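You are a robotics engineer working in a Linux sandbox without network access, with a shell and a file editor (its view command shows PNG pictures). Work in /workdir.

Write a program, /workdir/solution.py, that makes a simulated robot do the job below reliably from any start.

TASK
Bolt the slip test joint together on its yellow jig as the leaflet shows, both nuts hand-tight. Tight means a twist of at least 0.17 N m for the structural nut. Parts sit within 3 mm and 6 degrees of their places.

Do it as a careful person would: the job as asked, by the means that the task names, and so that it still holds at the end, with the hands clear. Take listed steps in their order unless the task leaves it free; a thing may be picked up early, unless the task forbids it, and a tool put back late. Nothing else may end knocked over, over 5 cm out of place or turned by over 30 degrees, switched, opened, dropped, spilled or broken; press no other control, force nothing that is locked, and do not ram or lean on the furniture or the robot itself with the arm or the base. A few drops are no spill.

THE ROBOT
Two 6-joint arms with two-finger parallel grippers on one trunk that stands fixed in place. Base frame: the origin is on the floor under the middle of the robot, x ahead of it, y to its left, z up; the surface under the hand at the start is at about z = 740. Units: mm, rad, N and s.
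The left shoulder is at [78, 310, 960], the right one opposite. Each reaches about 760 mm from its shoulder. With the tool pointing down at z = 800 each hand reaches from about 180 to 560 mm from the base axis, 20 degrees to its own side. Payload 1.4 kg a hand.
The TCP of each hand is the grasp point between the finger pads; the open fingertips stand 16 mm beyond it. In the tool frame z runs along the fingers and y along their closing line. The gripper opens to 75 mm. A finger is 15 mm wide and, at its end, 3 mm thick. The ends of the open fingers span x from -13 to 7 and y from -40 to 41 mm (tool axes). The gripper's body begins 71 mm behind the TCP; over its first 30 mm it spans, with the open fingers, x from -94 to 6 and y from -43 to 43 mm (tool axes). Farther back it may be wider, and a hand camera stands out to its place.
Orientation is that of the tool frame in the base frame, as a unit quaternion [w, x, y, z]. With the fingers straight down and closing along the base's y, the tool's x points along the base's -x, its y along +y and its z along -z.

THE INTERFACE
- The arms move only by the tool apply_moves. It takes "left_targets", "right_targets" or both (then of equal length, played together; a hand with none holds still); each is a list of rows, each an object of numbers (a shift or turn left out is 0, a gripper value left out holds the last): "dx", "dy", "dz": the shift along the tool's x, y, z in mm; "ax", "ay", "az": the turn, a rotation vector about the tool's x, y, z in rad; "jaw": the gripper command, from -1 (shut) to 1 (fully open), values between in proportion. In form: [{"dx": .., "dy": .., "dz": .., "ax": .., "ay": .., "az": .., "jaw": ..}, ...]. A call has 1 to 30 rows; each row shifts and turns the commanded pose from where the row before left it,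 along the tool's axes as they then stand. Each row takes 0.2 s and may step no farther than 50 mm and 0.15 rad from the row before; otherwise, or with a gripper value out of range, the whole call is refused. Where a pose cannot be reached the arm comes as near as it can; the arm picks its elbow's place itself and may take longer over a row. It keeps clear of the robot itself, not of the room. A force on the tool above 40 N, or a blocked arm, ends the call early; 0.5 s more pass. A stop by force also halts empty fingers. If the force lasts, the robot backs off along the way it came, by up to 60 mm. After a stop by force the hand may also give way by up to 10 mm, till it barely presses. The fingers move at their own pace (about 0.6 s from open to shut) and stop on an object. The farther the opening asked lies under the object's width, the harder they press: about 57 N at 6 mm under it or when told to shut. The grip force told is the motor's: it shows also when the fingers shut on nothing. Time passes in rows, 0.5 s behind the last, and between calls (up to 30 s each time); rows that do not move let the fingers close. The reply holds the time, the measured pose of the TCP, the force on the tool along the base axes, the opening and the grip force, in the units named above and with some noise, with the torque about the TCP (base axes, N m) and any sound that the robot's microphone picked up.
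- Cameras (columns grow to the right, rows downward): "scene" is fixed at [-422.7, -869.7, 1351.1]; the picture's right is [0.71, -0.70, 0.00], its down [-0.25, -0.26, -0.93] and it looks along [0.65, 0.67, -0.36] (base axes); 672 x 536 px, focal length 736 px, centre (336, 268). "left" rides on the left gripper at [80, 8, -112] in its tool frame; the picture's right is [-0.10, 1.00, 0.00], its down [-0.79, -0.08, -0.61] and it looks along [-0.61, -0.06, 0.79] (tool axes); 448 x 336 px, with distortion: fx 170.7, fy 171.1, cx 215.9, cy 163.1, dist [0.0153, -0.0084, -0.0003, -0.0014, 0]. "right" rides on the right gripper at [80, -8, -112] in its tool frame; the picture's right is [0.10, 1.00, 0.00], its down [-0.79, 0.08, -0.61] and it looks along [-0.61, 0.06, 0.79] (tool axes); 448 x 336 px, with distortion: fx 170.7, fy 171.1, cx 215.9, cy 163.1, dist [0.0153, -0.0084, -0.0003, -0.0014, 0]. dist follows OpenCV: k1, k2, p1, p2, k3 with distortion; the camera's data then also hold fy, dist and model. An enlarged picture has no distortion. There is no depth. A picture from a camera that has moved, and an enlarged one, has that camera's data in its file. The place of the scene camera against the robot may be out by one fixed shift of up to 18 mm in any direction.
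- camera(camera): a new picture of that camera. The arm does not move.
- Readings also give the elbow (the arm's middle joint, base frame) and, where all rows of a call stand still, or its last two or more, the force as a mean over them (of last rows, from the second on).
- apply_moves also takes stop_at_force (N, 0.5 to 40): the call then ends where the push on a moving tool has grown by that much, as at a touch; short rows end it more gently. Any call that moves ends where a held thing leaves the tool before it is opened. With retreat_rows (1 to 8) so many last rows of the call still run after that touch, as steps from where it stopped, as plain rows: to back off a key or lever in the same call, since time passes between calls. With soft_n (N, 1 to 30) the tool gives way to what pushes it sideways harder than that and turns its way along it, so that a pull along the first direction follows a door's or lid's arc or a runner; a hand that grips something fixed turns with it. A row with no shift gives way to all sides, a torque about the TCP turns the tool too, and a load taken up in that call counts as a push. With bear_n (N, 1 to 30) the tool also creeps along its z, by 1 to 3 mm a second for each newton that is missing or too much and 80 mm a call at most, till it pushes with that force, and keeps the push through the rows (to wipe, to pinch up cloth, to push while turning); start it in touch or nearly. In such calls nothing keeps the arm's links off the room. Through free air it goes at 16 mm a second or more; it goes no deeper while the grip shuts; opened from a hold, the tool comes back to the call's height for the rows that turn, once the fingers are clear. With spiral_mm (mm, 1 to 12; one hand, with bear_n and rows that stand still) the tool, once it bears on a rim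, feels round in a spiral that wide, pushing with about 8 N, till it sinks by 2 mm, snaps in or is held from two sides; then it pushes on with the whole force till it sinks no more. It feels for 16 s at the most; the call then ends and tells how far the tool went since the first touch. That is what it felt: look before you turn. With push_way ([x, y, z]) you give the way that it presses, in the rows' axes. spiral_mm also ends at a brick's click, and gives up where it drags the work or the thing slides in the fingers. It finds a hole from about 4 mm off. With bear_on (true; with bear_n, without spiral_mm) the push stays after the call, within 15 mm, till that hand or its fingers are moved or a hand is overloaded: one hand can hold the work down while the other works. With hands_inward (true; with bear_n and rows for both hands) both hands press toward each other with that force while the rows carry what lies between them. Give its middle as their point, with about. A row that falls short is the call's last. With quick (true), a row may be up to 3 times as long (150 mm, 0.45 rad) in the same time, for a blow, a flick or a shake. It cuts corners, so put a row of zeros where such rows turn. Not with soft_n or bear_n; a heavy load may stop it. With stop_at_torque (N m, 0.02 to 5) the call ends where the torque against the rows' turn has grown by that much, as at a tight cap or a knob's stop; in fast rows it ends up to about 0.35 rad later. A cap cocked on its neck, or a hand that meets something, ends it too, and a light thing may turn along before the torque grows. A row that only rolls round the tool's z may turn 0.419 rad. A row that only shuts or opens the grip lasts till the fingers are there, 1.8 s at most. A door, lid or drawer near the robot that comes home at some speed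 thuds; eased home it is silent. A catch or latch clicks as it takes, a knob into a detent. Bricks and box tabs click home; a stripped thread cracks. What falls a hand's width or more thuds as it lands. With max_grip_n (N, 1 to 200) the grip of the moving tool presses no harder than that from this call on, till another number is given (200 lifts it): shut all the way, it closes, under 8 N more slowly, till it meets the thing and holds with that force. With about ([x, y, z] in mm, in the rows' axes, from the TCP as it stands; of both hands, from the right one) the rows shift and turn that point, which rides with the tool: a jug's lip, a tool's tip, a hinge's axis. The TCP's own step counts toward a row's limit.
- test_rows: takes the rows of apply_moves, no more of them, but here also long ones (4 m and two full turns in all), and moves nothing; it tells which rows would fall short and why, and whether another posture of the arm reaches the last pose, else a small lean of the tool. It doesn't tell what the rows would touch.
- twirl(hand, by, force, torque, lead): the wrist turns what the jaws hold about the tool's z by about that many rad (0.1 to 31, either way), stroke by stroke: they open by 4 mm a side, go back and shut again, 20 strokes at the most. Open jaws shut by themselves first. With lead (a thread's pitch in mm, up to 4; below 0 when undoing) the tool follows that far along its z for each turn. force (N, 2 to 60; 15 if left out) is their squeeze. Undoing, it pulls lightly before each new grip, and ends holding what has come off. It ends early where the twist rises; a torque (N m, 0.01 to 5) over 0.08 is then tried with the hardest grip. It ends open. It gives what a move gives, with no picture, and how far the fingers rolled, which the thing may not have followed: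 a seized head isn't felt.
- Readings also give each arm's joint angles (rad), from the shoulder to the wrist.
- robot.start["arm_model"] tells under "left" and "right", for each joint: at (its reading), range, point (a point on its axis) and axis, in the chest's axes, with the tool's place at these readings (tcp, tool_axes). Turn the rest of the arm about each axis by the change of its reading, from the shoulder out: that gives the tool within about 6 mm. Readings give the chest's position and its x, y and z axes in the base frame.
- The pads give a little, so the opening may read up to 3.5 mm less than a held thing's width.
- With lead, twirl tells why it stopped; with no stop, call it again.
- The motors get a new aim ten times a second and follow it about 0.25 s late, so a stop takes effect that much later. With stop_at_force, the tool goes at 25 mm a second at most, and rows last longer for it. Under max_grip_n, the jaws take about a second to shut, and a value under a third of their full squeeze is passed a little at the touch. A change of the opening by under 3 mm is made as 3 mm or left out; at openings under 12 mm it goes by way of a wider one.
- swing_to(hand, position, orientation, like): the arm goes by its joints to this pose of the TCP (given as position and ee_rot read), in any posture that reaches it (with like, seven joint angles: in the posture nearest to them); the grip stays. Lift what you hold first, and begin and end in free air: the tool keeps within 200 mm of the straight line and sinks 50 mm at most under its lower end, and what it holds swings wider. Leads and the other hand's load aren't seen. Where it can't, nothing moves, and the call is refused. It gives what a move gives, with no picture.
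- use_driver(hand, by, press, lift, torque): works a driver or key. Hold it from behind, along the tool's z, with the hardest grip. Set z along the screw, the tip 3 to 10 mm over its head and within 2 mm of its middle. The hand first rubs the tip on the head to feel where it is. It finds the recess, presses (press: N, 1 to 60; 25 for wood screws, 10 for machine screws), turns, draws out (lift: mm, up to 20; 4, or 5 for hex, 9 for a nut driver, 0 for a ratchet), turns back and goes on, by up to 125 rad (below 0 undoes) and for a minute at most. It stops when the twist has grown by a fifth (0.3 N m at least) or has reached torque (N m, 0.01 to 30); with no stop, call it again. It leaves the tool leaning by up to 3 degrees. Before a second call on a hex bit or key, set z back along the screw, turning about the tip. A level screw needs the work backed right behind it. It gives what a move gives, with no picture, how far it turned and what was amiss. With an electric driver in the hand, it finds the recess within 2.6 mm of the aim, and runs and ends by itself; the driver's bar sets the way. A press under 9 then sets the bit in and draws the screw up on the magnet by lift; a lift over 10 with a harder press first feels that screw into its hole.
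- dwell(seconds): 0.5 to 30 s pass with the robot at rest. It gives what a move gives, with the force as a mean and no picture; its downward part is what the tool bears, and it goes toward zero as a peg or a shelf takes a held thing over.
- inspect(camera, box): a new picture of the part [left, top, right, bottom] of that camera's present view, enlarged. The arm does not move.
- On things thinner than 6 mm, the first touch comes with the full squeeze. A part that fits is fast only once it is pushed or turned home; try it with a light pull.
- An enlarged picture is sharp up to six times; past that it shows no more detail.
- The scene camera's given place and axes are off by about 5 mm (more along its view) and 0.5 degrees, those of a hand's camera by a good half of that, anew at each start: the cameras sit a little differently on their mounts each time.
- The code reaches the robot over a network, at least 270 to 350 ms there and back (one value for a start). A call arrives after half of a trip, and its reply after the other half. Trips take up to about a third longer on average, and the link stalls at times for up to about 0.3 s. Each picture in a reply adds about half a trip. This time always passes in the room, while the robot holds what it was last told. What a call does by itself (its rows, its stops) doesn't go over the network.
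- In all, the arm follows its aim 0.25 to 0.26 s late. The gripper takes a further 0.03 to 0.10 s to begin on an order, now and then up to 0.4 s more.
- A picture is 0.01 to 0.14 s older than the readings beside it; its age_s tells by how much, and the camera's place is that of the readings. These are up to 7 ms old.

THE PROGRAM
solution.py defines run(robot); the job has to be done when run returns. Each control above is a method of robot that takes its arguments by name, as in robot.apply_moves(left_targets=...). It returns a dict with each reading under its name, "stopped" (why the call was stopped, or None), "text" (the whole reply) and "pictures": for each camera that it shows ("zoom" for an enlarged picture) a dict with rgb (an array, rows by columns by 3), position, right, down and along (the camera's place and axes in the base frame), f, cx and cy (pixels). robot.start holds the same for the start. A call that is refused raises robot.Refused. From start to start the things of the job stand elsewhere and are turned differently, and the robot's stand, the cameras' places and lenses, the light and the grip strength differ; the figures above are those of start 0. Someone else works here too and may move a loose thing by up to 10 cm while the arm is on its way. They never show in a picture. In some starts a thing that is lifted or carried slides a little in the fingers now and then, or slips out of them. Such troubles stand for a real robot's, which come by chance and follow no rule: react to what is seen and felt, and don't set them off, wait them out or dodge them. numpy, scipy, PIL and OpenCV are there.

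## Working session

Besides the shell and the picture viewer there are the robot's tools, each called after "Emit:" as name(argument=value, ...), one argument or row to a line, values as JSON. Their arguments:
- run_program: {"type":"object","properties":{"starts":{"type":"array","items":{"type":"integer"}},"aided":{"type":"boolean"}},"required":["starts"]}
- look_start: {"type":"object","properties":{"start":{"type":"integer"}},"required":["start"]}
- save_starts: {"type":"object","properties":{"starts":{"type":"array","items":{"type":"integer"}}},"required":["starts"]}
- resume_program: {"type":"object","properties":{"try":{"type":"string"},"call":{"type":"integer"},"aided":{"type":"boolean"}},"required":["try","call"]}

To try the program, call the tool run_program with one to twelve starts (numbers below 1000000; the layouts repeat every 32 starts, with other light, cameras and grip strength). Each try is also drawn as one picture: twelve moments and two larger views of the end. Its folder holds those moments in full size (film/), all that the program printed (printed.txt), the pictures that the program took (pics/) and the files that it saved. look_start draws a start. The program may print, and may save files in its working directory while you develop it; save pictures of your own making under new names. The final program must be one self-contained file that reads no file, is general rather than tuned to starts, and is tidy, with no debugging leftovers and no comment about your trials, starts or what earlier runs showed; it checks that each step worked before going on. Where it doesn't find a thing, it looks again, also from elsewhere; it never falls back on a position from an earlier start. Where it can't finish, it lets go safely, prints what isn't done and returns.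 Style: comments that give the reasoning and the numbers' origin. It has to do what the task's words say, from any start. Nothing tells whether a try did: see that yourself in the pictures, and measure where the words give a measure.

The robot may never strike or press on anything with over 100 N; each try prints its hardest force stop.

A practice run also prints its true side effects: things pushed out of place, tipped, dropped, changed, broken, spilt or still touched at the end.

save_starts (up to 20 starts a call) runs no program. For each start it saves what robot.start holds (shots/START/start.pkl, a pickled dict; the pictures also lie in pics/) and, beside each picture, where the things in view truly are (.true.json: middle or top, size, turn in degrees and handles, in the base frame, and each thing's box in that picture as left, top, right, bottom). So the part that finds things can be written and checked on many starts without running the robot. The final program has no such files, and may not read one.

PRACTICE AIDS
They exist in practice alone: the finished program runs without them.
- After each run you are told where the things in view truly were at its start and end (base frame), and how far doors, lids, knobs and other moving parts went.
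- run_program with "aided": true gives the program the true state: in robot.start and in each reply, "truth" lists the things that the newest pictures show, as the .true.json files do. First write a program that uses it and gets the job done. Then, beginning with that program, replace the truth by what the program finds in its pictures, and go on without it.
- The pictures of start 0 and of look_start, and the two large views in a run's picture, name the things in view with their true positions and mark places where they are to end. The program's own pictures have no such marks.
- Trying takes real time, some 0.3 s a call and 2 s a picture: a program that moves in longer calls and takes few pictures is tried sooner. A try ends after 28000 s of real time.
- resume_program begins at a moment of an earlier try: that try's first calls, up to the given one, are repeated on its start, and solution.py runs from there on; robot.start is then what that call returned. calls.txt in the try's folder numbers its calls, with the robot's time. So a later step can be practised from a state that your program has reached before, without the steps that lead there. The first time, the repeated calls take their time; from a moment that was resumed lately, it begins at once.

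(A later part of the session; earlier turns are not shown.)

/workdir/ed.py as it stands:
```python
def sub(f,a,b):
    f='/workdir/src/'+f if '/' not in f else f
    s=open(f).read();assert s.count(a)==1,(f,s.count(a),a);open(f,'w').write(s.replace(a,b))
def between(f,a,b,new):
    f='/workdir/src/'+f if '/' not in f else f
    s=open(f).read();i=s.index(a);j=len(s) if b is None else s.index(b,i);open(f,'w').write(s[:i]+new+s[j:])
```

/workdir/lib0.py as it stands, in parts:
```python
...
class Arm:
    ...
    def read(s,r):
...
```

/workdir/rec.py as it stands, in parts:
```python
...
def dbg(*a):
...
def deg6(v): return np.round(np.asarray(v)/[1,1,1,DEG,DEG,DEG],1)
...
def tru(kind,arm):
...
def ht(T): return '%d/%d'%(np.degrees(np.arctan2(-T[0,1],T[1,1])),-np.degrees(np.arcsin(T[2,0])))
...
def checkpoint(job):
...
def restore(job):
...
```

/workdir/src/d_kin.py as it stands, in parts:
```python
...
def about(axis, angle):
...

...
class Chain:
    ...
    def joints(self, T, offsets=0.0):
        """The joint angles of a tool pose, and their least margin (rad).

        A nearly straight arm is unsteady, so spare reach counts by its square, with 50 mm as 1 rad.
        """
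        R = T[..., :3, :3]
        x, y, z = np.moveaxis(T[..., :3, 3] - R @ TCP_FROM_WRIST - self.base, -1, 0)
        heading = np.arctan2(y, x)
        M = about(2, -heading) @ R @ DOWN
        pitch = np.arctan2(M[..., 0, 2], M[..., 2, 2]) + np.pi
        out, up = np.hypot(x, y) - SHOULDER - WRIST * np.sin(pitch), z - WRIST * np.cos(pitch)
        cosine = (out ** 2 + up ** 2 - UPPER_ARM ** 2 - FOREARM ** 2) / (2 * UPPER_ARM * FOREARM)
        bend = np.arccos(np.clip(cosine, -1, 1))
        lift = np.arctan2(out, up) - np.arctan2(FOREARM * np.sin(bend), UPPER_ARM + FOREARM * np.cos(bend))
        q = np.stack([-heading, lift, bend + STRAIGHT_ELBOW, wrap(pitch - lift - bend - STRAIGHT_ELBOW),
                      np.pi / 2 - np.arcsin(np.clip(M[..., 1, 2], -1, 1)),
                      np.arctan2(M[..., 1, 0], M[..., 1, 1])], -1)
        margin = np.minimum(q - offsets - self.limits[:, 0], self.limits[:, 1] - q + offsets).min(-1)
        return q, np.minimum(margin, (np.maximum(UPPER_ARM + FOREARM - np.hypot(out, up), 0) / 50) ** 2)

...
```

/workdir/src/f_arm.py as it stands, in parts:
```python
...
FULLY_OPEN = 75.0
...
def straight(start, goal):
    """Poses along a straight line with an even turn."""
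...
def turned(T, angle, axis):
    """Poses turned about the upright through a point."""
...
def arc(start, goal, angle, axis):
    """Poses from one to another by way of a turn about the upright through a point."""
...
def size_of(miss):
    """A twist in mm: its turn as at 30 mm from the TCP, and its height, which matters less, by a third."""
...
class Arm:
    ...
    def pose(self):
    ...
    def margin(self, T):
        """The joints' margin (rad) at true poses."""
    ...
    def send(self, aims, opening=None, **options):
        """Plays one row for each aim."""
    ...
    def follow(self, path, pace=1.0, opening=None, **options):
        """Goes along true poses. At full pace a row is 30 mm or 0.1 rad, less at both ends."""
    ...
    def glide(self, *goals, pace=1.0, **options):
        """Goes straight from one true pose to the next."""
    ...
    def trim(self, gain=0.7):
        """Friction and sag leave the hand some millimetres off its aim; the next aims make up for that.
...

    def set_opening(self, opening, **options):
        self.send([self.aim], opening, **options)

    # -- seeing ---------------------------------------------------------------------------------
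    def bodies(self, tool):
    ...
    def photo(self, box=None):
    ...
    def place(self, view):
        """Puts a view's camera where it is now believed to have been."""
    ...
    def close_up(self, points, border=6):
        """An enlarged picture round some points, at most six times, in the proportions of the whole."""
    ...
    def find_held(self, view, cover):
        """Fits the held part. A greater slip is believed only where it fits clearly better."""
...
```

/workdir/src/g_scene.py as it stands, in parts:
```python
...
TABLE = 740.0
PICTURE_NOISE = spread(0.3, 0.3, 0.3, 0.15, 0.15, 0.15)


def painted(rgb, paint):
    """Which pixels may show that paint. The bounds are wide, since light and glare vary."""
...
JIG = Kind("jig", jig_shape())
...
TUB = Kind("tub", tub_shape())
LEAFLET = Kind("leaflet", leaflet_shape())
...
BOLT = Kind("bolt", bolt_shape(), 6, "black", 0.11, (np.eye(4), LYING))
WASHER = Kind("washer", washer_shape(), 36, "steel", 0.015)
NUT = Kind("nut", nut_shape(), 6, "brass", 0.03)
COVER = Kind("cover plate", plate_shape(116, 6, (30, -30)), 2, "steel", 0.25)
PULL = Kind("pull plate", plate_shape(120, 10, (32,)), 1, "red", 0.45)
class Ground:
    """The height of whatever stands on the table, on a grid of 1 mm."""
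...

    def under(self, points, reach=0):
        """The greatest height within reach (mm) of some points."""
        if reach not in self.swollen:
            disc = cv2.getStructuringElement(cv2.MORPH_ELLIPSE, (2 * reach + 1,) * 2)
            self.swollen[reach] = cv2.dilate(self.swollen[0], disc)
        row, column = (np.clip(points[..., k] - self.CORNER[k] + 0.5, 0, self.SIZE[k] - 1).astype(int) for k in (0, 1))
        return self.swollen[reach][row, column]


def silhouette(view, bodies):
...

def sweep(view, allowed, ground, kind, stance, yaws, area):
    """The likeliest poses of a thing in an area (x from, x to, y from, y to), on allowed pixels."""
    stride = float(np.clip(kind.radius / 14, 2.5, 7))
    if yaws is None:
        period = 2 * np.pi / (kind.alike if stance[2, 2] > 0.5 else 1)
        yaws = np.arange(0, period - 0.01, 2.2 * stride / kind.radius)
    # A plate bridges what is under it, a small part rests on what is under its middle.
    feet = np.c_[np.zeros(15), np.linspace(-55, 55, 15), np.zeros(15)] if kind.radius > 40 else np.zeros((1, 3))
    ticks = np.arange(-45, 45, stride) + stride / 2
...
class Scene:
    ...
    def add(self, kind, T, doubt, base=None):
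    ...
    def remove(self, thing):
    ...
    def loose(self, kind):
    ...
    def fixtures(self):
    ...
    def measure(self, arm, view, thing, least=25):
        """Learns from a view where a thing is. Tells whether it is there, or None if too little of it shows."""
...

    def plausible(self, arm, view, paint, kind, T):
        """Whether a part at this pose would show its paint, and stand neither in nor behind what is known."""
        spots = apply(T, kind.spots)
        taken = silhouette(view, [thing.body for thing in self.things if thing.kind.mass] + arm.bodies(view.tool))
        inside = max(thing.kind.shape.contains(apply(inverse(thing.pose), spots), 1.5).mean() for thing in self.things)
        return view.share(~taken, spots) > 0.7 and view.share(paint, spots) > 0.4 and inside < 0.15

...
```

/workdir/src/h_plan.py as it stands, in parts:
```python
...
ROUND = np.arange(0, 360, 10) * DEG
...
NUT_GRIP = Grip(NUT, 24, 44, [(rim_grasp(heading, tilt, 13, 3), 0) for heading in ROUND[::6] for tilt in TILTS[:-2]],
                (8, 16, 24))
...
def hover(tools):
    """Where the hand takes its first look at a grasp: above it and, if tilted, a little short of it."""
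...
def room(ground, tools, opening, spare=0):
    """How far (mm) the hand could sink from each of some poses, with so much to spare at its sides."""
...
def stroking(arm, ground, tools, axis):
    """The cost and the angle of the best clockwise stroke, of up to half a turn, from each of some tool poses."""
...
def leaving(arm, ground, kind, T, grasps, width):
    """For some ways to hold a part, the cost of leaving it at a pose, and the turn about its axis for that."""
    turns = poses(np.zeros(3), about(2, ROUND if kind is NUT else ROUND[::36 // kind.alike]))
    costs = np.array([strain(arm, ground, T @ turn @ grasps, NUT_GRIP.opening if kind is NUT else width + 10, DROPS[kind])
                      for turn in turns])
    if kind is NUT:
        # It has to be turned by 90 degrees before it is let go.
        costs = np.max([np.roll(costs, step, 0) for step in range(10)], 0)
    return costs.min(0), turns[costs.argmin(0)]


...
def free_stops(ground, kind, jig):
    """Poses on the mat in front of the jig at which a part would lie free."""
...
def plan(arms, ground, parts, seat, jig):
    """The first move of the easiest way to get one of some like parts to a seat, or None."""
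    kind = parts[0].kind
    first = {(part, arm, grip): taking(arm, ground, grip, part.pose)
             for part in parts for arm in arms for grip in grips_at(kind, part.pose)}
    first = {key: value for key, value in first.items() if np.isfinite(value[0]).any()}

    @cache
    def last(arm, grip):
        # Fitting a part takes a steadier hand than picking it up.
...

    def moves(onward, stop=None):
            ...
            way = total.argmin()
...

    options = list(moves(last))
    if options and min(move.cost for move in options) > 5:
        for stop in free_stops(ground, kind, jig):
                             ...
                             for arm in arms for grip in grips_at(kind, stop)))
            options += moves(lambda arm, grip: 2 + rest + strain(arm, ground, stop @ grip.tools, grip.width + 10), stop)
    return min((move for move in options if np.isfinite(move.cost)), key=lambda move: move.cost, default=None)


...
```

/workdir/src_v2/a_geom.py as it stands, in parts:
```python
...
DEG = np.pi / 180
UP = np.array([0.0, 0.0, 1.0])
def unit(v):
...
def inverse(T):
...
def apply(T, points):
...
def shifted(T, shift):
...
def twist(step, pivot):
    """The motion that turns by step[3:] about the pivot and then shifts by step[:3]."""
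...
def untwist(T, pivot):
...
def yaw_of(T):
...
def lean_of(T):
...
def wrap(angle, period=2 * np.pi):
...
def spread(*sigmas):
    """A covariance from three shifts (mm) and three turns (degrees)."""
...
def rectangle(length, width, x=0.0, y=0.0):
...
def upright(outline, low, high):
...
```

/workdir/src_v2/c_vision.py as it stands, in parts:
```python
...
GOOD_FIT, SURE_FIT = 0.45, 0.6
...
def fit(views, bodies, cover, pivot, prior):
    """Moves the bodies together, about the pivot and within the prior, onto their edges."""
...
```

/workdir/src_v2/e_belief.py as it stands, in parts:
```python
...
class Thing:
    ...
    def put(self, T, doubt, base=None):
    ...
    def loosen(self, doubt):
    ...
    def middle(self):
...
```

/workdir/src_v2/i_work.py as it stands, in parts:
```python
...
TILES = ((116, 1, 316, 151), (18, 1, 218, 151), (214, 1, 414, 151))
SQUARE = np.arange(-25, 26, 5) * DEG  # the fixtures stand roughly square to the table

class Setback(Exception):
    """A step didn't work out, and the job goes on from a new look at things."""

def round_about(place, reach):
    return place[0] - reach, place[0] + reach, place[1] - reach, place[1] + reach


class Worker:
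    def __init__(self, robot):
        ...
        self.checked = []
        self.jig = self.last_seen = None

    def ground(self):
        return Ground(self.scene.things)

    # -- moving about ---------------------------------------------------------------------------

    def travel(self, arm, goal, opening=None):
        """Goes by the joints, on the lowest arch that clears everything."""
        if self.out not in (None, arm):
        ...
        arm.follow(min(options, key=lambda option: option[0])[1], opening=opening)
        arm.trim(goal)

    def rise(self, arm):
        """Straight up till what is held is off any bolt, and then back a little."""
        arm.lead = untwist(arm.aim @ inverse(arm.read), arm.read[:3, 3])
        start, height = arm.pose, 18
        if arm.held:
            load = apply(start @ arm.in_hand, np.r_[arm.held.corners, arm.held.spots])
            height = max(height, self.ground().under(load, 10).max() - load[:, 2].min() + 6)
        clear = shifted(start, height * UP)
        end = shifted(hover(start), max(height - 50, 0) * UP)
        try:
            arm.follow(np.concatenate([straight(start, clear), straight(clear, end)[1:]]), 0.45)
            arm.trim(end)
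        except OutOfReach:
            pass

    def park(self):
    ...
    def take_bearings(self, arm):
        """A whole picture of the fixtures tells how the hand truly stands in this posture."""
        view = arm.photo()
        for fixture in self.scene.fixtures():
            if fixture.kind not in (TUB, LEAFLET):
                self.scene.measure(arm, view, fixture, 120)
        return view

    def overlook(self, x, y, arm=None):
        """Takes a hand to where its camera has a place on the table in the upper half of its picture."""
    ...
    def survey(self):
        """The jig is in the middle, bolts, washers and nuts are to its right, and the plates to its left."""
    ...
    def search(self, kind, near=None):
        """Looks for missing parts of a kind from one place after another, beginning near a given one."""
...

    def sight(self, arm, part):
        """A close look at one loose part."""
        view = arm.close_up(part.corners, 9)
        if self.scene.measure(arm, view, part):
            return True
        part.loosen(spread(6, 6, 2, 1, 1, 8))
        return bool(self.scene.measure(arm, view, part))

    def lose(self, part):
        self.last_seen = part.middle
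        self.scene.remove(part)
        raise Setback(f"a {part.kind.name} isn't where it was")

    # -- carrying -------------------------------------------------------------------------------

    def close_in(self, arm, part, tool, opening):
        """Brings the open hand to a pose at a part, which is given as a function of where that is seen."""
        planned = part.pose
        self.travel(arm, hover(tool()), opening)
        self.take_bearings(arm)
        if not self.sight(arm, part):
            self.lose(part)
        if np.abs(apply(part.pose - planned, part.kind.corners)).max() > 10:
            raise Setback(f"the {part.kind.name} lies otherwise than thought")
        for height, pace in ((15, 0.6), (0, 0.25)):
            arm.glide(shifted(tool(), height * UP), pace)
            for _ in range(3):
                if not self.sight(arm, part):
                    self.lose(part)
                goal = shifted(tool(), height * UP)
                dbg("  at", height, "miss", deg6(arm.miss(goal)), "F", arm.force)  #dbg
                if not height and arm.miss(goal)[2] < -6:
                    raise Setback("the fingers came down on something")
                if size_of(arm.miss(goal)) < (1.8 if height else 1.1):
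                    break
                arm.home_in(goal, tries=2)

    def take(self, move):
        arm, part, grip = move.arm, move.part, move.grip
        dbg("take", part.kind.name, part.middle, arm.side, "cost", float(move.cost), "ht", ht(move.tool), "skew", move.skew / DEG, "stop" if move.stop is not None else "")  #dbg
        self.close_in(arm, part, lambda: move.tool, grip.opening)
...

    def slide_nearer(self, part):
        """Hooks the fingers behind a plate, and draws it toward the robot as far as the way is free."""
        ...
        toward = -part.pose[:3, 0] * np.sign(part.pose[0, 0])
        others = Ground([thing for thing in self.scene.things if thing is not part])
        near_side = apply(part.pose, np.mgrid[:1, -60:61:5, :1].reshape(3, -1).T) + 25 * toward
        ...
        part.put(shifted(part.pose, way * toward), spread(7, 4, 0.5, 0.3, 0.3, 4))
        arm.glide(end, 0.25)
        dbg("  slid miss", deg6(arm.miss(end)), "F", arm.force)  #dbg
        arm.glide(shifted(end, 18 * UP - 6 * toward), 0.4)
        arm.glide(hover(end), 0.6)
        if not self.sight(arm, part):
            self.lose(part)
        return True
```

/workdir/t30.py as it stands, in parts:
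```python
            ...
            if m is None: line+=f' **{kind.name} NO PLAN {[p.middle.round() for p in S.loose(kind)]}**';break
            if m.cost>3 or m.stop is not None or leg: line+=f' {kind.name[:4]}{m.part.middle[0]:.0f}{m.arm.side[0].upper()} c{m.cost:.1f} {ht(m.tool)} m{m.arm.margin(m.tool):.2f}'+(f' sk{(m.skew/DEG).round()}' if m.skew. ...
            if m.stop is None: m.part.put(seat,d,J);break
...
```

```bash
cd /workdir && python - <<'E'
from ed import *
sub('d_kin.py','0) / 50) ** 2)','0) / 42) ** 2)')
sub('d_kin.py','with 50 mm as 1 rad','with 42 mm as 1 rad')
sub('h_plan.py','by 90 degrees before','by a flat before')
sub('h_plan.py','for step in range(10)]','for step in range(7)]')
sub('h_plan.py','for move in options) > 5:','for move in options) > 6:')
E
sed -i 's/m.cost>3 or/m.cost>4.5 or/' t30.py
(OMP_NUM_THREADS=1 python t30.py 0 1 2 3 4 5 7 10 > v/p1.txt 2>&1 & OMP_NUM_THREADS=1 python t30.py 12 15 16 17 23 24 27 31 > v/p2.txt 2>&1; wait); cat v/p1.txt v/p2.txt | sed 's/ hook([^)]*) c[0-9.]* [-0-9/]* m[0-9.]*/ H/; s/ sk\[[^]]*\]//g; s/\[[0-9]*s\]//' | cut -c1-330
```

```text
0: bolt722R c8.2 0/44 m0.89 >mat bolt402L c5.9 59/-35 m0.53; H pull580L c4.8 -77/29 m0.68 >mat pull400R c1.3 89/35 m1.01; 
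1: bolt759R c4.9 7/59 m0.29; H pull590L c4.9 -70/48 m0.69; 
2: bolt716R c9.5 0/39 m0.55 >mat bolt402L c5.9 59/-35 m0.53; H pull581L c4.1 -75/29 m0.66 >mat pull400R c1.3 89/35 m1.01; 
3: H pull583L c4.3 -77/34 m0.70 >mat pull400R c1.3 89/29 m1.11; cove509L c5.3 -83/19 m0.78 >mat cove340R c3.0 89/35 m0.94; 
4: H pull586L c6.0 -74/39 m0.59 >mat pull400R c1.5 89/40 m0.97; cove431L c4.6 -74/53 m0.54; 
5: bolt784R c10.2 0/65 m0.35; H pull582L c6.0 -78/34 m0.60 >mat pull400R c1.5 89/40 m1.03; cove427L c4.8 -78/53 m0.46; 
7: H pull582L c6.0 71/34 m0.59 >mat pull400R c1.5 29/40 m1.27; cove428L c4.7 72/53 m0.51; 
10: pull584L c5.8 -79/45 m0.54; H pull578L c4.9 72/34 m0.57 >mat pull400R c1.5 29/40 m1.27; 
12: pull600L c4.7 -69/45 m0.68; H pull595L c4.7 -68/48 m0.69; 
15: H pull580L c4.8 -77/29 m0.67 >mat pull400R c1.3 89/35 m1.07; 
16: bolt793R c22.1 7/66 m0.08; H pull586L c5.9 -75/39 m0.61 >mat pull400R c1.5 89/40 m0.97; cove431L c4.5 -75/53 m0.55; 
17: H pull588L c4.5 -64/48 m0.72; 
23: pull587L c7.0 72/29 m0.66 >mat pull340L c3.3 -89/-10 m0.93; H pull582L c5.9 -73/45 m0.55; 
24: bolt731R c8.8 0/44 m0.36 >mat bolt402L c5.9 59/-39 m0.60; H pull588L c4.9 -75/34 m0.73 >mat pull400R c1.3 89/29 m1.11; cove513R c5.7 75/50 m0.51; 
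27: bolt772R c9.4 9/62 m0.19; pull595L c4.6 -71/40 m0.58; H pull590L c5.2 -70/51 m0.65; 
31: H pull580L c5.0 -79/34 m0.68 >mat pull400R c1.3 89/35 m1.07; cove505L c4.7 -86/53 m0.56; 
```

```bash
cd /workdir && python - <<'E'
from ed import *
sub('h_plan.py','lambda arm, grip: 2 + rest +','lambda arm, grip: 2.6 + rest +')
f='i_work.py'
sub(f,'''        self.jig = self.last_seen = None

    def ground(self):
        return Ground(self.scene.things)
''','''        self.jig = self.last_seen = None

    def ground(self, but=None):
        ground = Ground([thing for thing in self.scene.things if thing is not but])
        if self.jig:
            # Beyond the plates' rack, other people's things may lie about.
            ground.fence(self.jig.pose[1, 3] + 465, TABLE + 70)
        return ground
''')
sub('g_scene.py','''    def under(self, points, reach=0):''','''    def fence(self, y, height):
        beyond = self.swollen[0][:, int(y - self.CORNER[1]):]
        np.maximum(beyond, height, out=beyond)

    def under(self, points, reach=0):''')
sub(f,'''        arm.trim(goal)

    def rise(self, arm):
        """Straight up till what is held is off any bolt, and then back a little."""
        arm.lead = untwist(arm.aim @ inverse(arm.read), arm.read[:3, 3])
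        start, height = arm.pose, 18
''','''        arm.trim()

    def rise(self, arm):
        """Straight up till what is held is off any bolt, and then back a little."""
        start, height = arm.pose, 18
''')
sub(f,'''        clear = shifted(start, height * UP)
        end = shifted(hover(start), max(height - 50, 0) * UP)
        try:
            arm.follow(np.concatenate([straight(start, clear), straight(clear, end)[1:]]), 0.45)
            arm.trim(end)
        except OutOfReach:
            pass
''','''        try:
            arm.glide(shifted(start, height * UP), shifted(hover(start), max(height - 50, 0) * UP), pace=0.45)
            arm.trim()
        except OutOfReach:
            pass

    def steer(self, arm, goal, heights, look, tolerance):
        """Comes down to goal(height) for one height after another, with a look at each.

        Joints that turn back stick and slip. So a miss is made up for on the next step down,
        and at the last height by a small hop.
        """
        for height in heights:
            arm.glide(goal(height), pace=0.6 if height > 12 else 0.35)
            look()
            dbg("  at", float(height), "miss", deg6(arm.miss(goal(height))), "lead", deg6(arm.lead), "F", arm.force)  #dbg
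            if arm.miss(goal(height))[2] < -7:
                raise Setback("the hand came down on something")
            arm.trim()
        for _ in range(2):
            if size_of(arm.miss(goal(height))) > tolerance:
                arm.glide(goal(height + 7), goal(height), pace=0.25)
                look()
                dbg("  hop", float(height), "miss", deg6(arm.miss(goal(height))), "lead", deg6(arm.lead), "F", arm.force)  #dbg
                arm.trim(0.5)
''')
sub(f,'''        view = arm.photo()
        for fixture in self.scene.fixtures():
            if fixture.kind not in (TUB, LEAFLET):
                self.scene.measure(arm, view, fixture, 120)
        return view
''','''        view = arm.photo()
        for fixture in self.scene.fixtures():
            if fixture.kind not in (TUB, LEAFLET) and self.scene.measure(arm, view, fixture, 120) is False:
                self.scene.find_again(arm, view, fixture)
        return view
''')
between(f,'    def sight(self','    def slide_nearer','''    def sight(self, arm, part):
        """A close look at one loose part, and if need be a wider one."""
        if self.scene.measure(arm, arm.close_up(part.corners, 9), part):
            return
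        part.loosen(spread(6, 6, 2, 1, 1, 8))
        if not self.scene.measure(arm, arm.close_up(part.corners, 22), part):
            self.last_seen = part.middle
            self.scene.remove(part)
            raise Setback(f"a {part.kind.name} isn't where it was")

    # -- carrying -------------------------------------------------------------------------------

    def close_in(self, arm, part, tool, opening):
        """Brings the open hand to a pose at a part, which is given as a function of where that is seen."""
        planned = part.corners

        def look():
            self.sight(arm, part)
            if np.abs(part.corners - planned).max() > 10:
                raise Setback(f"the {part.kind.name} lies otherwise than thought")

        self.travel(arm, hover(tool()), opening)
        self.take_bearings(arm)
        look()
        self.steer(arm, lambda height: shifted(tool(), height * UP), (16, 0), look, 1.7)

    def take(self, move):
        arm, part, grip = move.arm, move.part, move.grip
        dbg("take", part.kind.name, part.middle, arm.side, "cost", float(move.cost), "ht", ht(move.tool), "skew", move.skew / DEG, "stop" if move.stop is not None else "")  #dbg
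        self.close_in(arm, part, lambda: move.tool, grip.opening)
        arm.set_opening(0)
        miss = arm.miss(move.tool)
        dbg("  shut", arm.opening, deg6(miss))  #dbg
        # The pads give, so that a width reads up to 3.5 mm short.
        if not grip.width - 5 < arm.opening < grip.width + 1.5:
            part.loosen(spread(4, 4, 0.5, 0.5, 0.5, 8))
            raise Setback(f"the fingers didn't close on the {part.kind.name}")
        # The fingers centre the part along their closing line only.
        in_hand = shifted(inverse(move.grasp), miss[:3] @ arm.pose[:3, :3] * [1, 0, 1])
        arm.held, arm.in_hand, arm.width = part.kind, in_hand, grip.width
        self.scene.remove(part)
        self.rise(arm)
        self.watch(arm)

    def watch(self, arm, things=()):
        """A close look at the held part, and at the things that it is to go on. Tells which of these showed."""
        points = [apply(arm.pose @ arm.in_hand, arm.held.corners)] + [t.corners for t in things if t.kind.mass]
        if things and len(points) == 1:
            points.append(apply(self.jig.pose, upright(rectangle(50, 110), 15, 25)))
        for border in (8, 35):
            if arm.has_slipped():
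                raise Setback("the part has slipped out of the fingers")
            view = arm.close_up(np.vstack(points), border)
            if arm.find_held(view, [thing.body for thing in self.scene.things]):
                break
            dbg("  HELD NOT SEEN")  #dbg
        return [self.scene.measure(arm, view, thing, 40) for thing in things]

    def let_go(self, arm):
        arm.set_opening(min(arm.opening + 14, FULLY_OPEN))
        arm.held = None
        self.rise(arm)

    def set_down(self, arm, stop):
        """Puts the held part on the mat, to be taken anew."""
        kind = arm.held

        def goal(height):
            return shifted(stop @ inverse(arm.in_hand), height * UP)

        self.travel(arm, hover(goal(0)))
        self.take_bearings(arm)
        self.steer(arm, goal, (10,), lambda: self.watch(arm), 4)
        arm.glide(goal(max(-2, -room(self.ground(), goal(0)[None], arm.width + 10)[0])), pace=0.2)
        self.let_go(arm)
        self.sight(arm, self.scene.add(kind, stop, spread(3, 3, 0.7, 0.3, 0.3, 5)))

    def put_aside(self, arm):
        """Sets the held part down where that is easiest, or else right under the hand."""
        ground, T = self.ground(), arm.pose @ arm.in_hand
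        load = apply(T, arm.held.corners)
        options = [(1e6, shifted(T, (ground.under(load).max() - load[:, 2].min()) * UP))]
        for stop in free_stops(ground, arm.held, self.jig):
            cost, turn = leaving(arm, ground, arm.held, stop, inverse(arm.in_hand)[None], arm.width)
            options.append((cost[0], stop @ turn[0]))
        dbg("put aside", float(min(o[0] for o in options)))  #dbg
        self.set_down(arm, min(options, key=lambda option: option[0])[1])

''')
sub(f,'others = Ground([thing for thing in self.scene.things if thing is not part])','others = self.ground(part)')
sub(f,'arm.glide(end, 0.25)','arm.glide(end, pace=0.25)')
sub(f,'''        arm.glide(shifted(end, 18 * UP - 6 * toward), 0.4)
        arm.glide(hover(end), 0.6)
        if not self.sight(arm, part):
            self.lose(part)
''','''        arm.glide(shifted(end, 18 * UP - 6 * toward), hover(end), pace=0.45)
        self.sight(arm, part)
''')
sub('f_arm.py','''    def set_opening(self, opening, **options):
        self.send([self.aim], opening, **options)
''','''    def set_opening(self, opening):
        self.send([self.aim], opening)

    def has_slipped(self):
        """Whether the fingers have closed on nothing. A hexagon may turn from its corners to its flats, 4 mm less."""
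        return self.opening < self.width - 7.5
''')
sub('g_scene.py','''    def plausible(self''','''    def find_again(self, arm, view, fixture):
        """Looks round a fixture's place in case it has been moved, by 10 cm at the most."""
        free = ~silhouette(view, arm.bodies(arm.place(view).tool))
        old, needed = fixture.pose, SURE_FIT
        places, doubt = sweep(view, painted(view.rgb, fixture.kind.paint) | ~free, Ground([]), fixture.kind, np.eye(4),
                              yaw_of(old) + SQUARE, round_about(old[:2, 3], 135))
        others = [thing for thing in self.things if thing is not fixture and thing.base is not fixture]
        for T in places:
            cover = [thing.body for thing in others if not thing.kind.mass] + arm.bodies(view.tool)
            result = fit([view], [(fixture.kind.shape, T)], cover, T[:3, 3], doubt + spread(2, 2, 3, 1, 1, 1))
            dbg("  again?", fixture.kind.name, result.quality, result.count, (result.motion @ T - old)[:3, 3])  #dbg
            if result.count > 120 and result.merit > needed:
                needed, T = result.merit, result.motion @ T
                fixture.put(pose([*T[:2, 3], old[2, 3]], yaw_of(T)), spread(5, 5, 0.7, 0.2, 0.2, 2))
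        if needed > SURE_FIT:
            self.measure(arm, view, fixture)

    def plausible(self''')
s=open('src/i_work.py').read()
a=s.index('SQUARE =');b=s.index('\n',a)+1;sq=s[a:b];s=s[:a]+s[b:]
a=s.index('def round_about');b=s.index('class Worker');ra=s[a:b];s=s[:a]+s[b:]
open('src/i_work.py','w').write(s)
sub('g_scene.py','PICTURE_NOISE = spread(0.3, 0.3, 0.3, 0.15, 0.15, 0.15)\n','PICTURE_NOISE = spread(0.3, 0.3, 0.3, 0.15, 0.15, 0.15)\n'+sq)
sub('g_scene.py','def sweep(',ra+'def sweep(')
E
cat > src/j_job.py <<'E'

# ---------------------------------------------------------------------------
# The job, as the leaflet has it.
# ---------------------------------------------------------------------------

POCKET_TOP, BOLT_TOP = 23.2, 70.3  # over the jig's foot
PITCH = 2.0  # of M16
# The task asks for 0.17 N m. Joint friction and side forces blur the torque by about 0.1 N m.
HAND_TIGHT = 0.3
# The chamfers catch a part from 2 mm off. One that lands beside them slides away from the shoulder as the
# soft arm presses on, so it is aimed a little short (mm). Later tries cover the line of sight, which is least sure.
SHORTS = (1, 3, 1, -2, 5.5, -4)


class Seat:
    """A part's place on the jig: y along it, the height of the part's underside, and its turn."""

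    def __init__(self, kind, y, z, yaw=0.0):
        self.kind, self.y = kind, y
        self.pose = pose([0, y, z], yaw)
        self.rise = (POCKET_TOP if kind is BOLT else BOLT_TOP) - z  # so high over the seat, the part is free


SEATS = [Seat(BOLT, 30, 15), Seat(BOLT, -30, 15), Seat(WASHER, 30, 25), Seat(WASHER, -30, 25), Seat(COVER, 0, 29),
         Seat(PULL, 62, 35, np.pi), Seat(PULL, -62, 35), Seat(COVER, 0, 45),
         Seat(WASHER, 30, 51), Seat(WASHER, -30, 51), Seat(NUT, 30, 55), Seat(NUT, -30, 55)]


class Job(Worker):
    def __init__(self, robot):
        super().__init__(robot)
        self.fitted, self.done = {}, []
        self.misses = 0  # of the present seat

    def bolts(self, seat):
        """The bolts that a part goes over."""
        return [thing for other, thing in self.fitted.items()
                if other.kind is BOLT and seat.kind is not BOLT and other.y * seat.y >= 0]

    def target(self, seat):
        T = self.jig.pose @ seat.pose
        if seat.kind in (WASHER, NUT):
            T[:2, 3] = apply(self.bolts(seat)[0].pose, [0, 0, 50])[:2]
        return T

    def way_in(self, arm, seat):
        """The cost of fitting the part as it is held, and its turn for that."""
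        cost, turn = leaving(arm, self.ground(), seat.kind, self.target(seat), inverse(arm.in_hand)[None], arm.width)
        return cost[0], turn[0]

    def fetch(self, seat):
        """Gets a part into a hand that can bring it to its seat."""
        kind = seat.kind
        for _ in range(6):
            if self.out and self.out.held:
                if np.isfinite(self.way_in(self.out, seat)[0]):
                    return self.out
                self.put_aside(self.out)
            self.search(kind, self.last_seen)
            self.last_seen = None
            parts = self.scene.loose(kind)
            if not parts:
                raise Setback(f"no {kind.name} is to be seen")
            move = plan(self.arms, self.ground(), parts, self.target(seat), self.jig)
            if kind in (COVER, PULL) and (move is None or move.cost > 7):
                nearest = min(parts, key=lambda part: part.middle[0])
                if nearest.middle[0] > 610 and self.slide_nearer(nearest):
                    continue
            if move is None:
                raise Setback(f"no {kind.name} is within reach")
            self.take(move)
            if move.stop is not None:
                self.set_down(move.arm, move.stop)
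        raise Setback(f"no hold on a {kind.name} would do")

    def lower(self, arm, seat):
        """Takes the held part over its bolts or into its pocket: a nut onto the bolt's tip, all else to the seat."""
        cost, turn = self.way_in(arm, seat)
        things = [self.jig] + self.bolts(seat)
        inward = unit((arm.chain.base - self.target(seat)[:3, 3]) * [1, 1, 0])

        def goal(height):
            return shifted(self.target(seat) @ turn @ inverse(arm.in_hand), height * UP)

        def short(height):
            return shifted(goal(height), SHORTS[self.misses % len(SHORTS)] * inward)

        def look():
            if False in self.watch(arm, things)[:1]:
                self.take_bearings(arm)

        def sinks(aim, heights, enough):
            """Aims ever lower till all of the part is low enough. The arm gives about 1 N for each millimetre."""
            for height in heights:
                arm.glide(*([aim(seat.rise + 3)] if height == heights[0] and aim is short else []), aim(height), pace=0.2)
                self.watch(arm, things)
                T = arm.pose @ arm.in_hand
                off = T[:3, 3] - self.target(seat)[:3, 3]
                dbg("  lowered to", float(height), "off", off, "lean", lean_of(T) / DEG, "enough", float(enough), "F", arm.force, tru(seat.kind, arm))  #dbg
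                if np.hypot(*off[:2]) > 3.8:
                    return False
                if off[2] + lean_of(T) * seat.kind.radius / 2 < enough:
                    return True
            return False

        dbg("offer", seat.kind.name, seat.y, "cost", float(cost), "ht", ht(goal(0)), "margin", arm.margin(goal(seat.rise)))  #dbg
        for bolt in things[1:]:
            bolt.loosen(spread(0.2, 0.2, 0.1, 0.3, 0.3, 1))
        self.travel(arm, goal(seat.rise + 34))
        self.take_bearings(arm)
        look()
        self.steer(arm, short, (seat.rise + 18, seat.rise + 7), look, 1.9)
        back = short(seat.rise + 12)
        if seat.kind is NUT:
            entered = sinks(short, (seat.rise - 4, seat.rise - 8), seat.rise - 1)
        else:
            # Where the fingers have no room lower down, the part slides the last bit by itself.
            drop = max(-1, -room(self.ground(), goal(0)[None], arm.width + 12)[0] + 0.5)
            entered = (sinks(short, (seat.rise - 7, seat.rise - 13), seat.rise - 3)
                       and sinks(goal, (drop, drop - 5), drop + 4.5))
        if not entered:
            self.misses += 1
            arm.glide(back, pace=0.3)
            raise Setback(f"the {seat.kind.name} doesn't go down")

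    def on_seat(self, arm, seat, T):
        """Looks, if need be from further back too, whether a part that was let go near a pose lies on its seat."""
        target = self.target(seat)
        period = 2 * np.pi / seat.kind.alike
        target = target @ pose(turn=period * np.round(yaw_of(inverse(target) @ T) / period))
        part = self.scene.add(seat.kind, target, spread(1, 1, 2, 2, 2, 3), self.jig)
        for again in (False, True):
            if again:
                arm = self.overlook(*target[:2, 3], arm)[0]
                part.put(target, spread(1.5, 1.5, 4, 4, 4, 4), self.jig)
            view = arm.close_up(np.vstack([part.corners] + [bolt.corners for bolt in self.bolts(seat)]), 14)
            for thing in [self.jig] + self.bolts(seat):
                self.scene.measure(arm, view, thing, 60)
            seen = self.scene.measure(arm, view, part)
            off = untwist(part.pose @ inverse(target), target[:3, 3])
            dbg("confirm", seat.kind.name, seat.y, seen, deg6(off), tru(seat.kind, arm))  #dbg
            if seen and off[2] < 3 and lean_of(part.pose) < 4 * DEG:
                # A bolt's head has only half a millimetre of play in its pocket.
                off *= [0, 0, 0, 0, 0, 1] if seat.kind is BOLT else [1, 1, 0, 0, 0, 1]
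                part.put(twist(off, target[:3, 3]) @ target, spread(0.35, 0.35, 0.2, 0.2, 0.2, 1.5), self.jig)
                self.fitted[seat] = part
                return True
        if seen:
            part.put(part.pose, spread(1, 1, 1, 2, 2, 3))
        else:
            self.scene.remove(part)
        return False

    # -- the nuts -------------------------------------------------------------------------------

    def stroke(self, arm, seat, angle, height):
        """Turns a nut clockwise from a height over its seat. Tells whether the twist stopped it."""
        axis, start = self.target(seat)[:3, 3], arm.wanted
        # Till the thread has taken, the hand leans on the nut by 2 mm of the arm's give.
        sink = np.linspace(0, angle * PITCH / (2 * np.pi), 12) + 2 * (height > seat.rise - 4.5) * (np.arange(12) > 0)
        path = arc(start, turned(start, -angle, axis), -angle, axis)
        path[:, 2, 3] -= sink
        # A stop takes effect 0.25 s late, so the hand goes slowly wherever the nut may come to bear.
        pace = 0.3 if height - sink[-1] < 0.7 else 0.7 if height > seat.rise - 4.5 else 1.2
        try:
            arm.follow(path, pace, stop_at_torque=HAND_TIGHT)
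        except Halted as halt:
            if "torque" not in str(halt):
                raise
            return True
        dbg("  stroke", angle / DEG, "miss", deg6(arm.miss(path[-1])), "F", arm.force, "M", arm.torque)  #dbg
        return False

    def note_nut(self, seat, height, yaw):
        T = pose(self.target(seat)[:3, 3] + height * UP, yaw)
        self.fitted[seat].put(T, spread(0.4, 0.4, 0.7, 1, 1, 4), self.jig)

    def nut_height(self, seat):
        return self.fitted[seat].pose[2, 3] - self.target(seat)[2, 3]

    def look_at_nut(self, arm, seat):
        nut, cover = self.fitted[seat], self.fitted[SEATS[7]]
        view = arm.close_up(np.r_[nut.corners, cover.corners], 6)
        for thing in (cover, self.bolts(seat)[0]):
            self.scene.measure(arm, view, thing, 60)
        seen = self.scene.measure(arm, view, nut)
        dbg("  nut", seen, nut.pose[:3, 3] - self.target(seat)[:3, 3], "lean", lean_of(nut.pose) / DEG, "yaw", yaw_of(nut.pose) / DEG, tru(NUT, arm), tru(JIG, arm))  #dbg

    def start_nut(self, arm, seat):
        """Gives the nut on the bolt's tip its first stroke. Come what may, it is then let go and not pulled at."""
        T = arm.pose @ arm.in_hand
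        height, before = T[2, 3] - self.target(seat)[2, 3], arm.pose
        angle = stroking(arm, self.ground(), before[None], self.target(seat)[:3, 3])[1][0]
        arm.held = None
        self.fitted[seat] = self.scene.add(NUT, T, spread(1, 1, 1, 1, 1, 1))
        try:
            self.stroke(arm, seat, angle, height)
        finally:
            self.note_nut(seat, min(height, seat.rise - 2.5), yaw_of(arm.pose @ inverse(before) @ T))
        arm.set_opening(NUT_GRIP.opening)

    def run_down(self, seat):
        """Turns a started nut down stroke by stroke, since no hand reaches the bolts upright enough to twirl it."""
        nut = self.fitted[seat]

        def best_stroke(arm, turns=(0,)):
            grasps = np.concatenate([pose(turn=turn) @ NUT_GRIP.tools for turn in turns])
            tools = pose(nut.pose[:3, 3], yaw_of(nut.pose)) @ grasps
            costs, angles = stroking(arm, self.ground(nut), tools, nut.pose[:3, 3])
            return costs.min(), grasps[costs.argmin()], angles[costs.argmin()]

        def tool(height=0):
            return pose(nut.pose[:3, 3] + height * UP, yaw_of(nut.pose)) @ grasp

        arm = min(self.arms, key=lambda arm: best_stroke(arm, ROUND[:6:2])[0] + 0.6 * (arm is not self.out))
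        at_nut = arm is self.out and np.linalg.norm(arm.pose[:3, 3] - nut.middle) < 25
        stops = 0
        # The thread is under eight turns long, and a stroke is at least a flat.
        for _ in range(48):
            cost, grasp, angle = best_stroke(arm)
            dbg(" regrip", arm.side, ht(tool()), "cost", float(cost), angle / DEG)  #dbg
            if not np.isfinite(cost):
                raise Setback("the nut is out of reach")
            if at_nut:
                back = wrap(yaw_of(tool() @ inverse(arm.wanted)) - np.pi / 2) + np.pi / 2
                arm.follow(arc(arm.wanted, tool(1), back, nut.pose[:3, 3]), 1.4)
                self.look_at_nut(arm, seat)
                arm.trim(0.5)
                dbg("  back, miss", deg6(arm.miss(tool())))  #dbg
                if size_of(arm.miss(tool())) > 2:
                    arm.glide(tool())
            else:
                if self.out:
                    self.rise(self.out)
                self.travel(arm, hover(tool()), NUT_GRIP.opening)
                self.take_bearings(arm)
                self.look_at_nut(arm, seat)
                self.steer(arm, tool, (22, 0), lambda: self.look_at_nut(arm, seat), 2)
                at_nut = True
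            arm.set_opening(0)
            dbg("  shut", arm.opening, deg6(arm.miss(tool())), "F", arm.force, "M", arm.torque)  #dbg
            if arm.opening < NUT_GRIP.width - 5:
                self.last_seen = nut.middle
                self.scene.remove(self.fitted.pop(seat))
                raise Setback("the nut is not on its bolt")
            height, yaw, before = self.nut_height(seat), yaw_of(nut.pose), arm.pose
            stopped = self.stroke(arm, seat, angle, height)
            turn = wrap(yaw_of(arm.pose @ inverse(before)) + np.pi / 2) - np.pi / 2
            self.note_nut(seat, height + turn * PITCH / (2 * np.pi), yaw + turn)
            arm.set_opening(NUT_GRIP.opening)
            dbg("  turned", turn / DEG, stopped)  #dbg
            # It is tight when it sits on its washer, and a fresh grip meets the twist again at once.
            stops = (stops + 1 if -turn < 15 * DEG else 1) if stopped else 0
            if stops >= 2 and self.nut_height(seat) < 1.8:
                self.rise(arm)
                self.look_at_nut(arm, seat)  #dbg
                return
            if stops >= 4:
                raise Setback("the nut jams on its thread")
        raise Setback("the nut doesn't run down")

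    # -- the whole job --------------------------------------------------------------------------

    def fit_part(self, seat):
        if seat not in self.fitted:
            arm = self.fetch(seat)
            self.lower(arm, seat)
            if seat.kind is NUT:
                self.start_nut(arm, seat)
            else:
                T = arm.pose @ arm.in_hand
                self.let_go(arm)
                if not self.on_seat(arm, seat, T):
                    raise Setback(f"the {seat.kind.name} is not on its seat")
        if seat.kind is NUT:
            self.run_down(seat)

    def recover(self, seat):
        """Gets the hand clear after a setback, and takes note of a part that has slipped out."""
        arm = self.out
        if arm is None:
            return
        T = None
        if arm.held:
            arm.set_opening(0)
            if arm.has_slipped():
                T, arm.held = arm.pose @ arm.in_hand, None
                self.last_seen = T[:3, 3]
        if not arm.held and arm.opening < FULLY_OPEN - 5:
            arm.set_opening(min(arm.opening + 14, FULLY_OPEN))
        self.rise(arm)
        if T is not None and seat.kind is not NUT and np.hypot(*(T - self.target(seat))[:2, 3]) < 12:
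            self.on_seat(arm, seat, T)

    def work(self):
        self.survey()
        for seat in SEATS:
            if seat in self.fitted: self.done.append(seat); continue  #dbg
            checkpoint(self)  #dbg
            self.misses, trouble = 0, None
            for _ in range(12):
                try:
                    if trouble:
                        self.recover(seat)
                    self.fit_part(seat)
                    break
                except (Setback, Halted) as setback:
                    dbg("SETBACK", setback)  #dbg
                    trouble = setback
            else:
                raise trouble
            self.done.append(seat)

    def stand_back(self):
        """Leaves nothing in the hands, and takes them away from the work."""
        for _ in range(3):
            try:
                if self.out and self.out.held and not self.out.has_slipped():
                    self.rise(self.out)
                    self.put_aside(self.out)
                elif self.out and len(self.done) < len(SEATS):
                    self.let_go(self.out)
                return self.park()
            except (Setback, Halted):
                continue


def run(robot):
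    job = Job(robot)
    restore(job)  #dbg
    try:
        job.work()
    except (Setback, Halted, robot.Refused) as reason:
        print(f"Stopped: {reason}. Not done:", ", ".join(seat.kind.name for seat in SEATS if seat not in job.done))
    job.stand_back()
E
cat off.py
```

```text
"""offline harness on run 009"""
from dev import *
from truth import truth
class FR:
    def __init__(s,d):
        s.log=pickle.load(open(d+'/rec.pkl','rb'));s.start=s.log[0][2]
        for k in s.start['pictures']: s.start['pictures'][k]['rgb']=load(f'{d}/pics/000_{k}.png')['rgb']
        s.next=None
    def camera(s,camera): return {'pictures':{camera:load(s.next)}}
    def inspect(s,camera,box): return {'pictures':{'zoom':load(s.next)}}
def setup(st,run='009'):
    d=f'runs/{run}_start{st}';r=FR(d);B=Belief()
    fs=[f for f in sorted(glob.glob(d+'/pics/*.png')) if '/000_' not in f]
    arms={};files={}
    for side,part in(('right',fs[:13]),('left',fs[13:])):
        A=Arm(r,side,B);r.next=part[0];A.find_fingers();arms[side]=A;files[side]=part[1:]
    return r,B,arms,files
def shot(r,A,f):
    r.next=f;return A.photo(None if 'zoom' not in f else [0,0,1,1])
STARTS=(0,2,24,1,16,7,28,3,15,23,26,10)
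```

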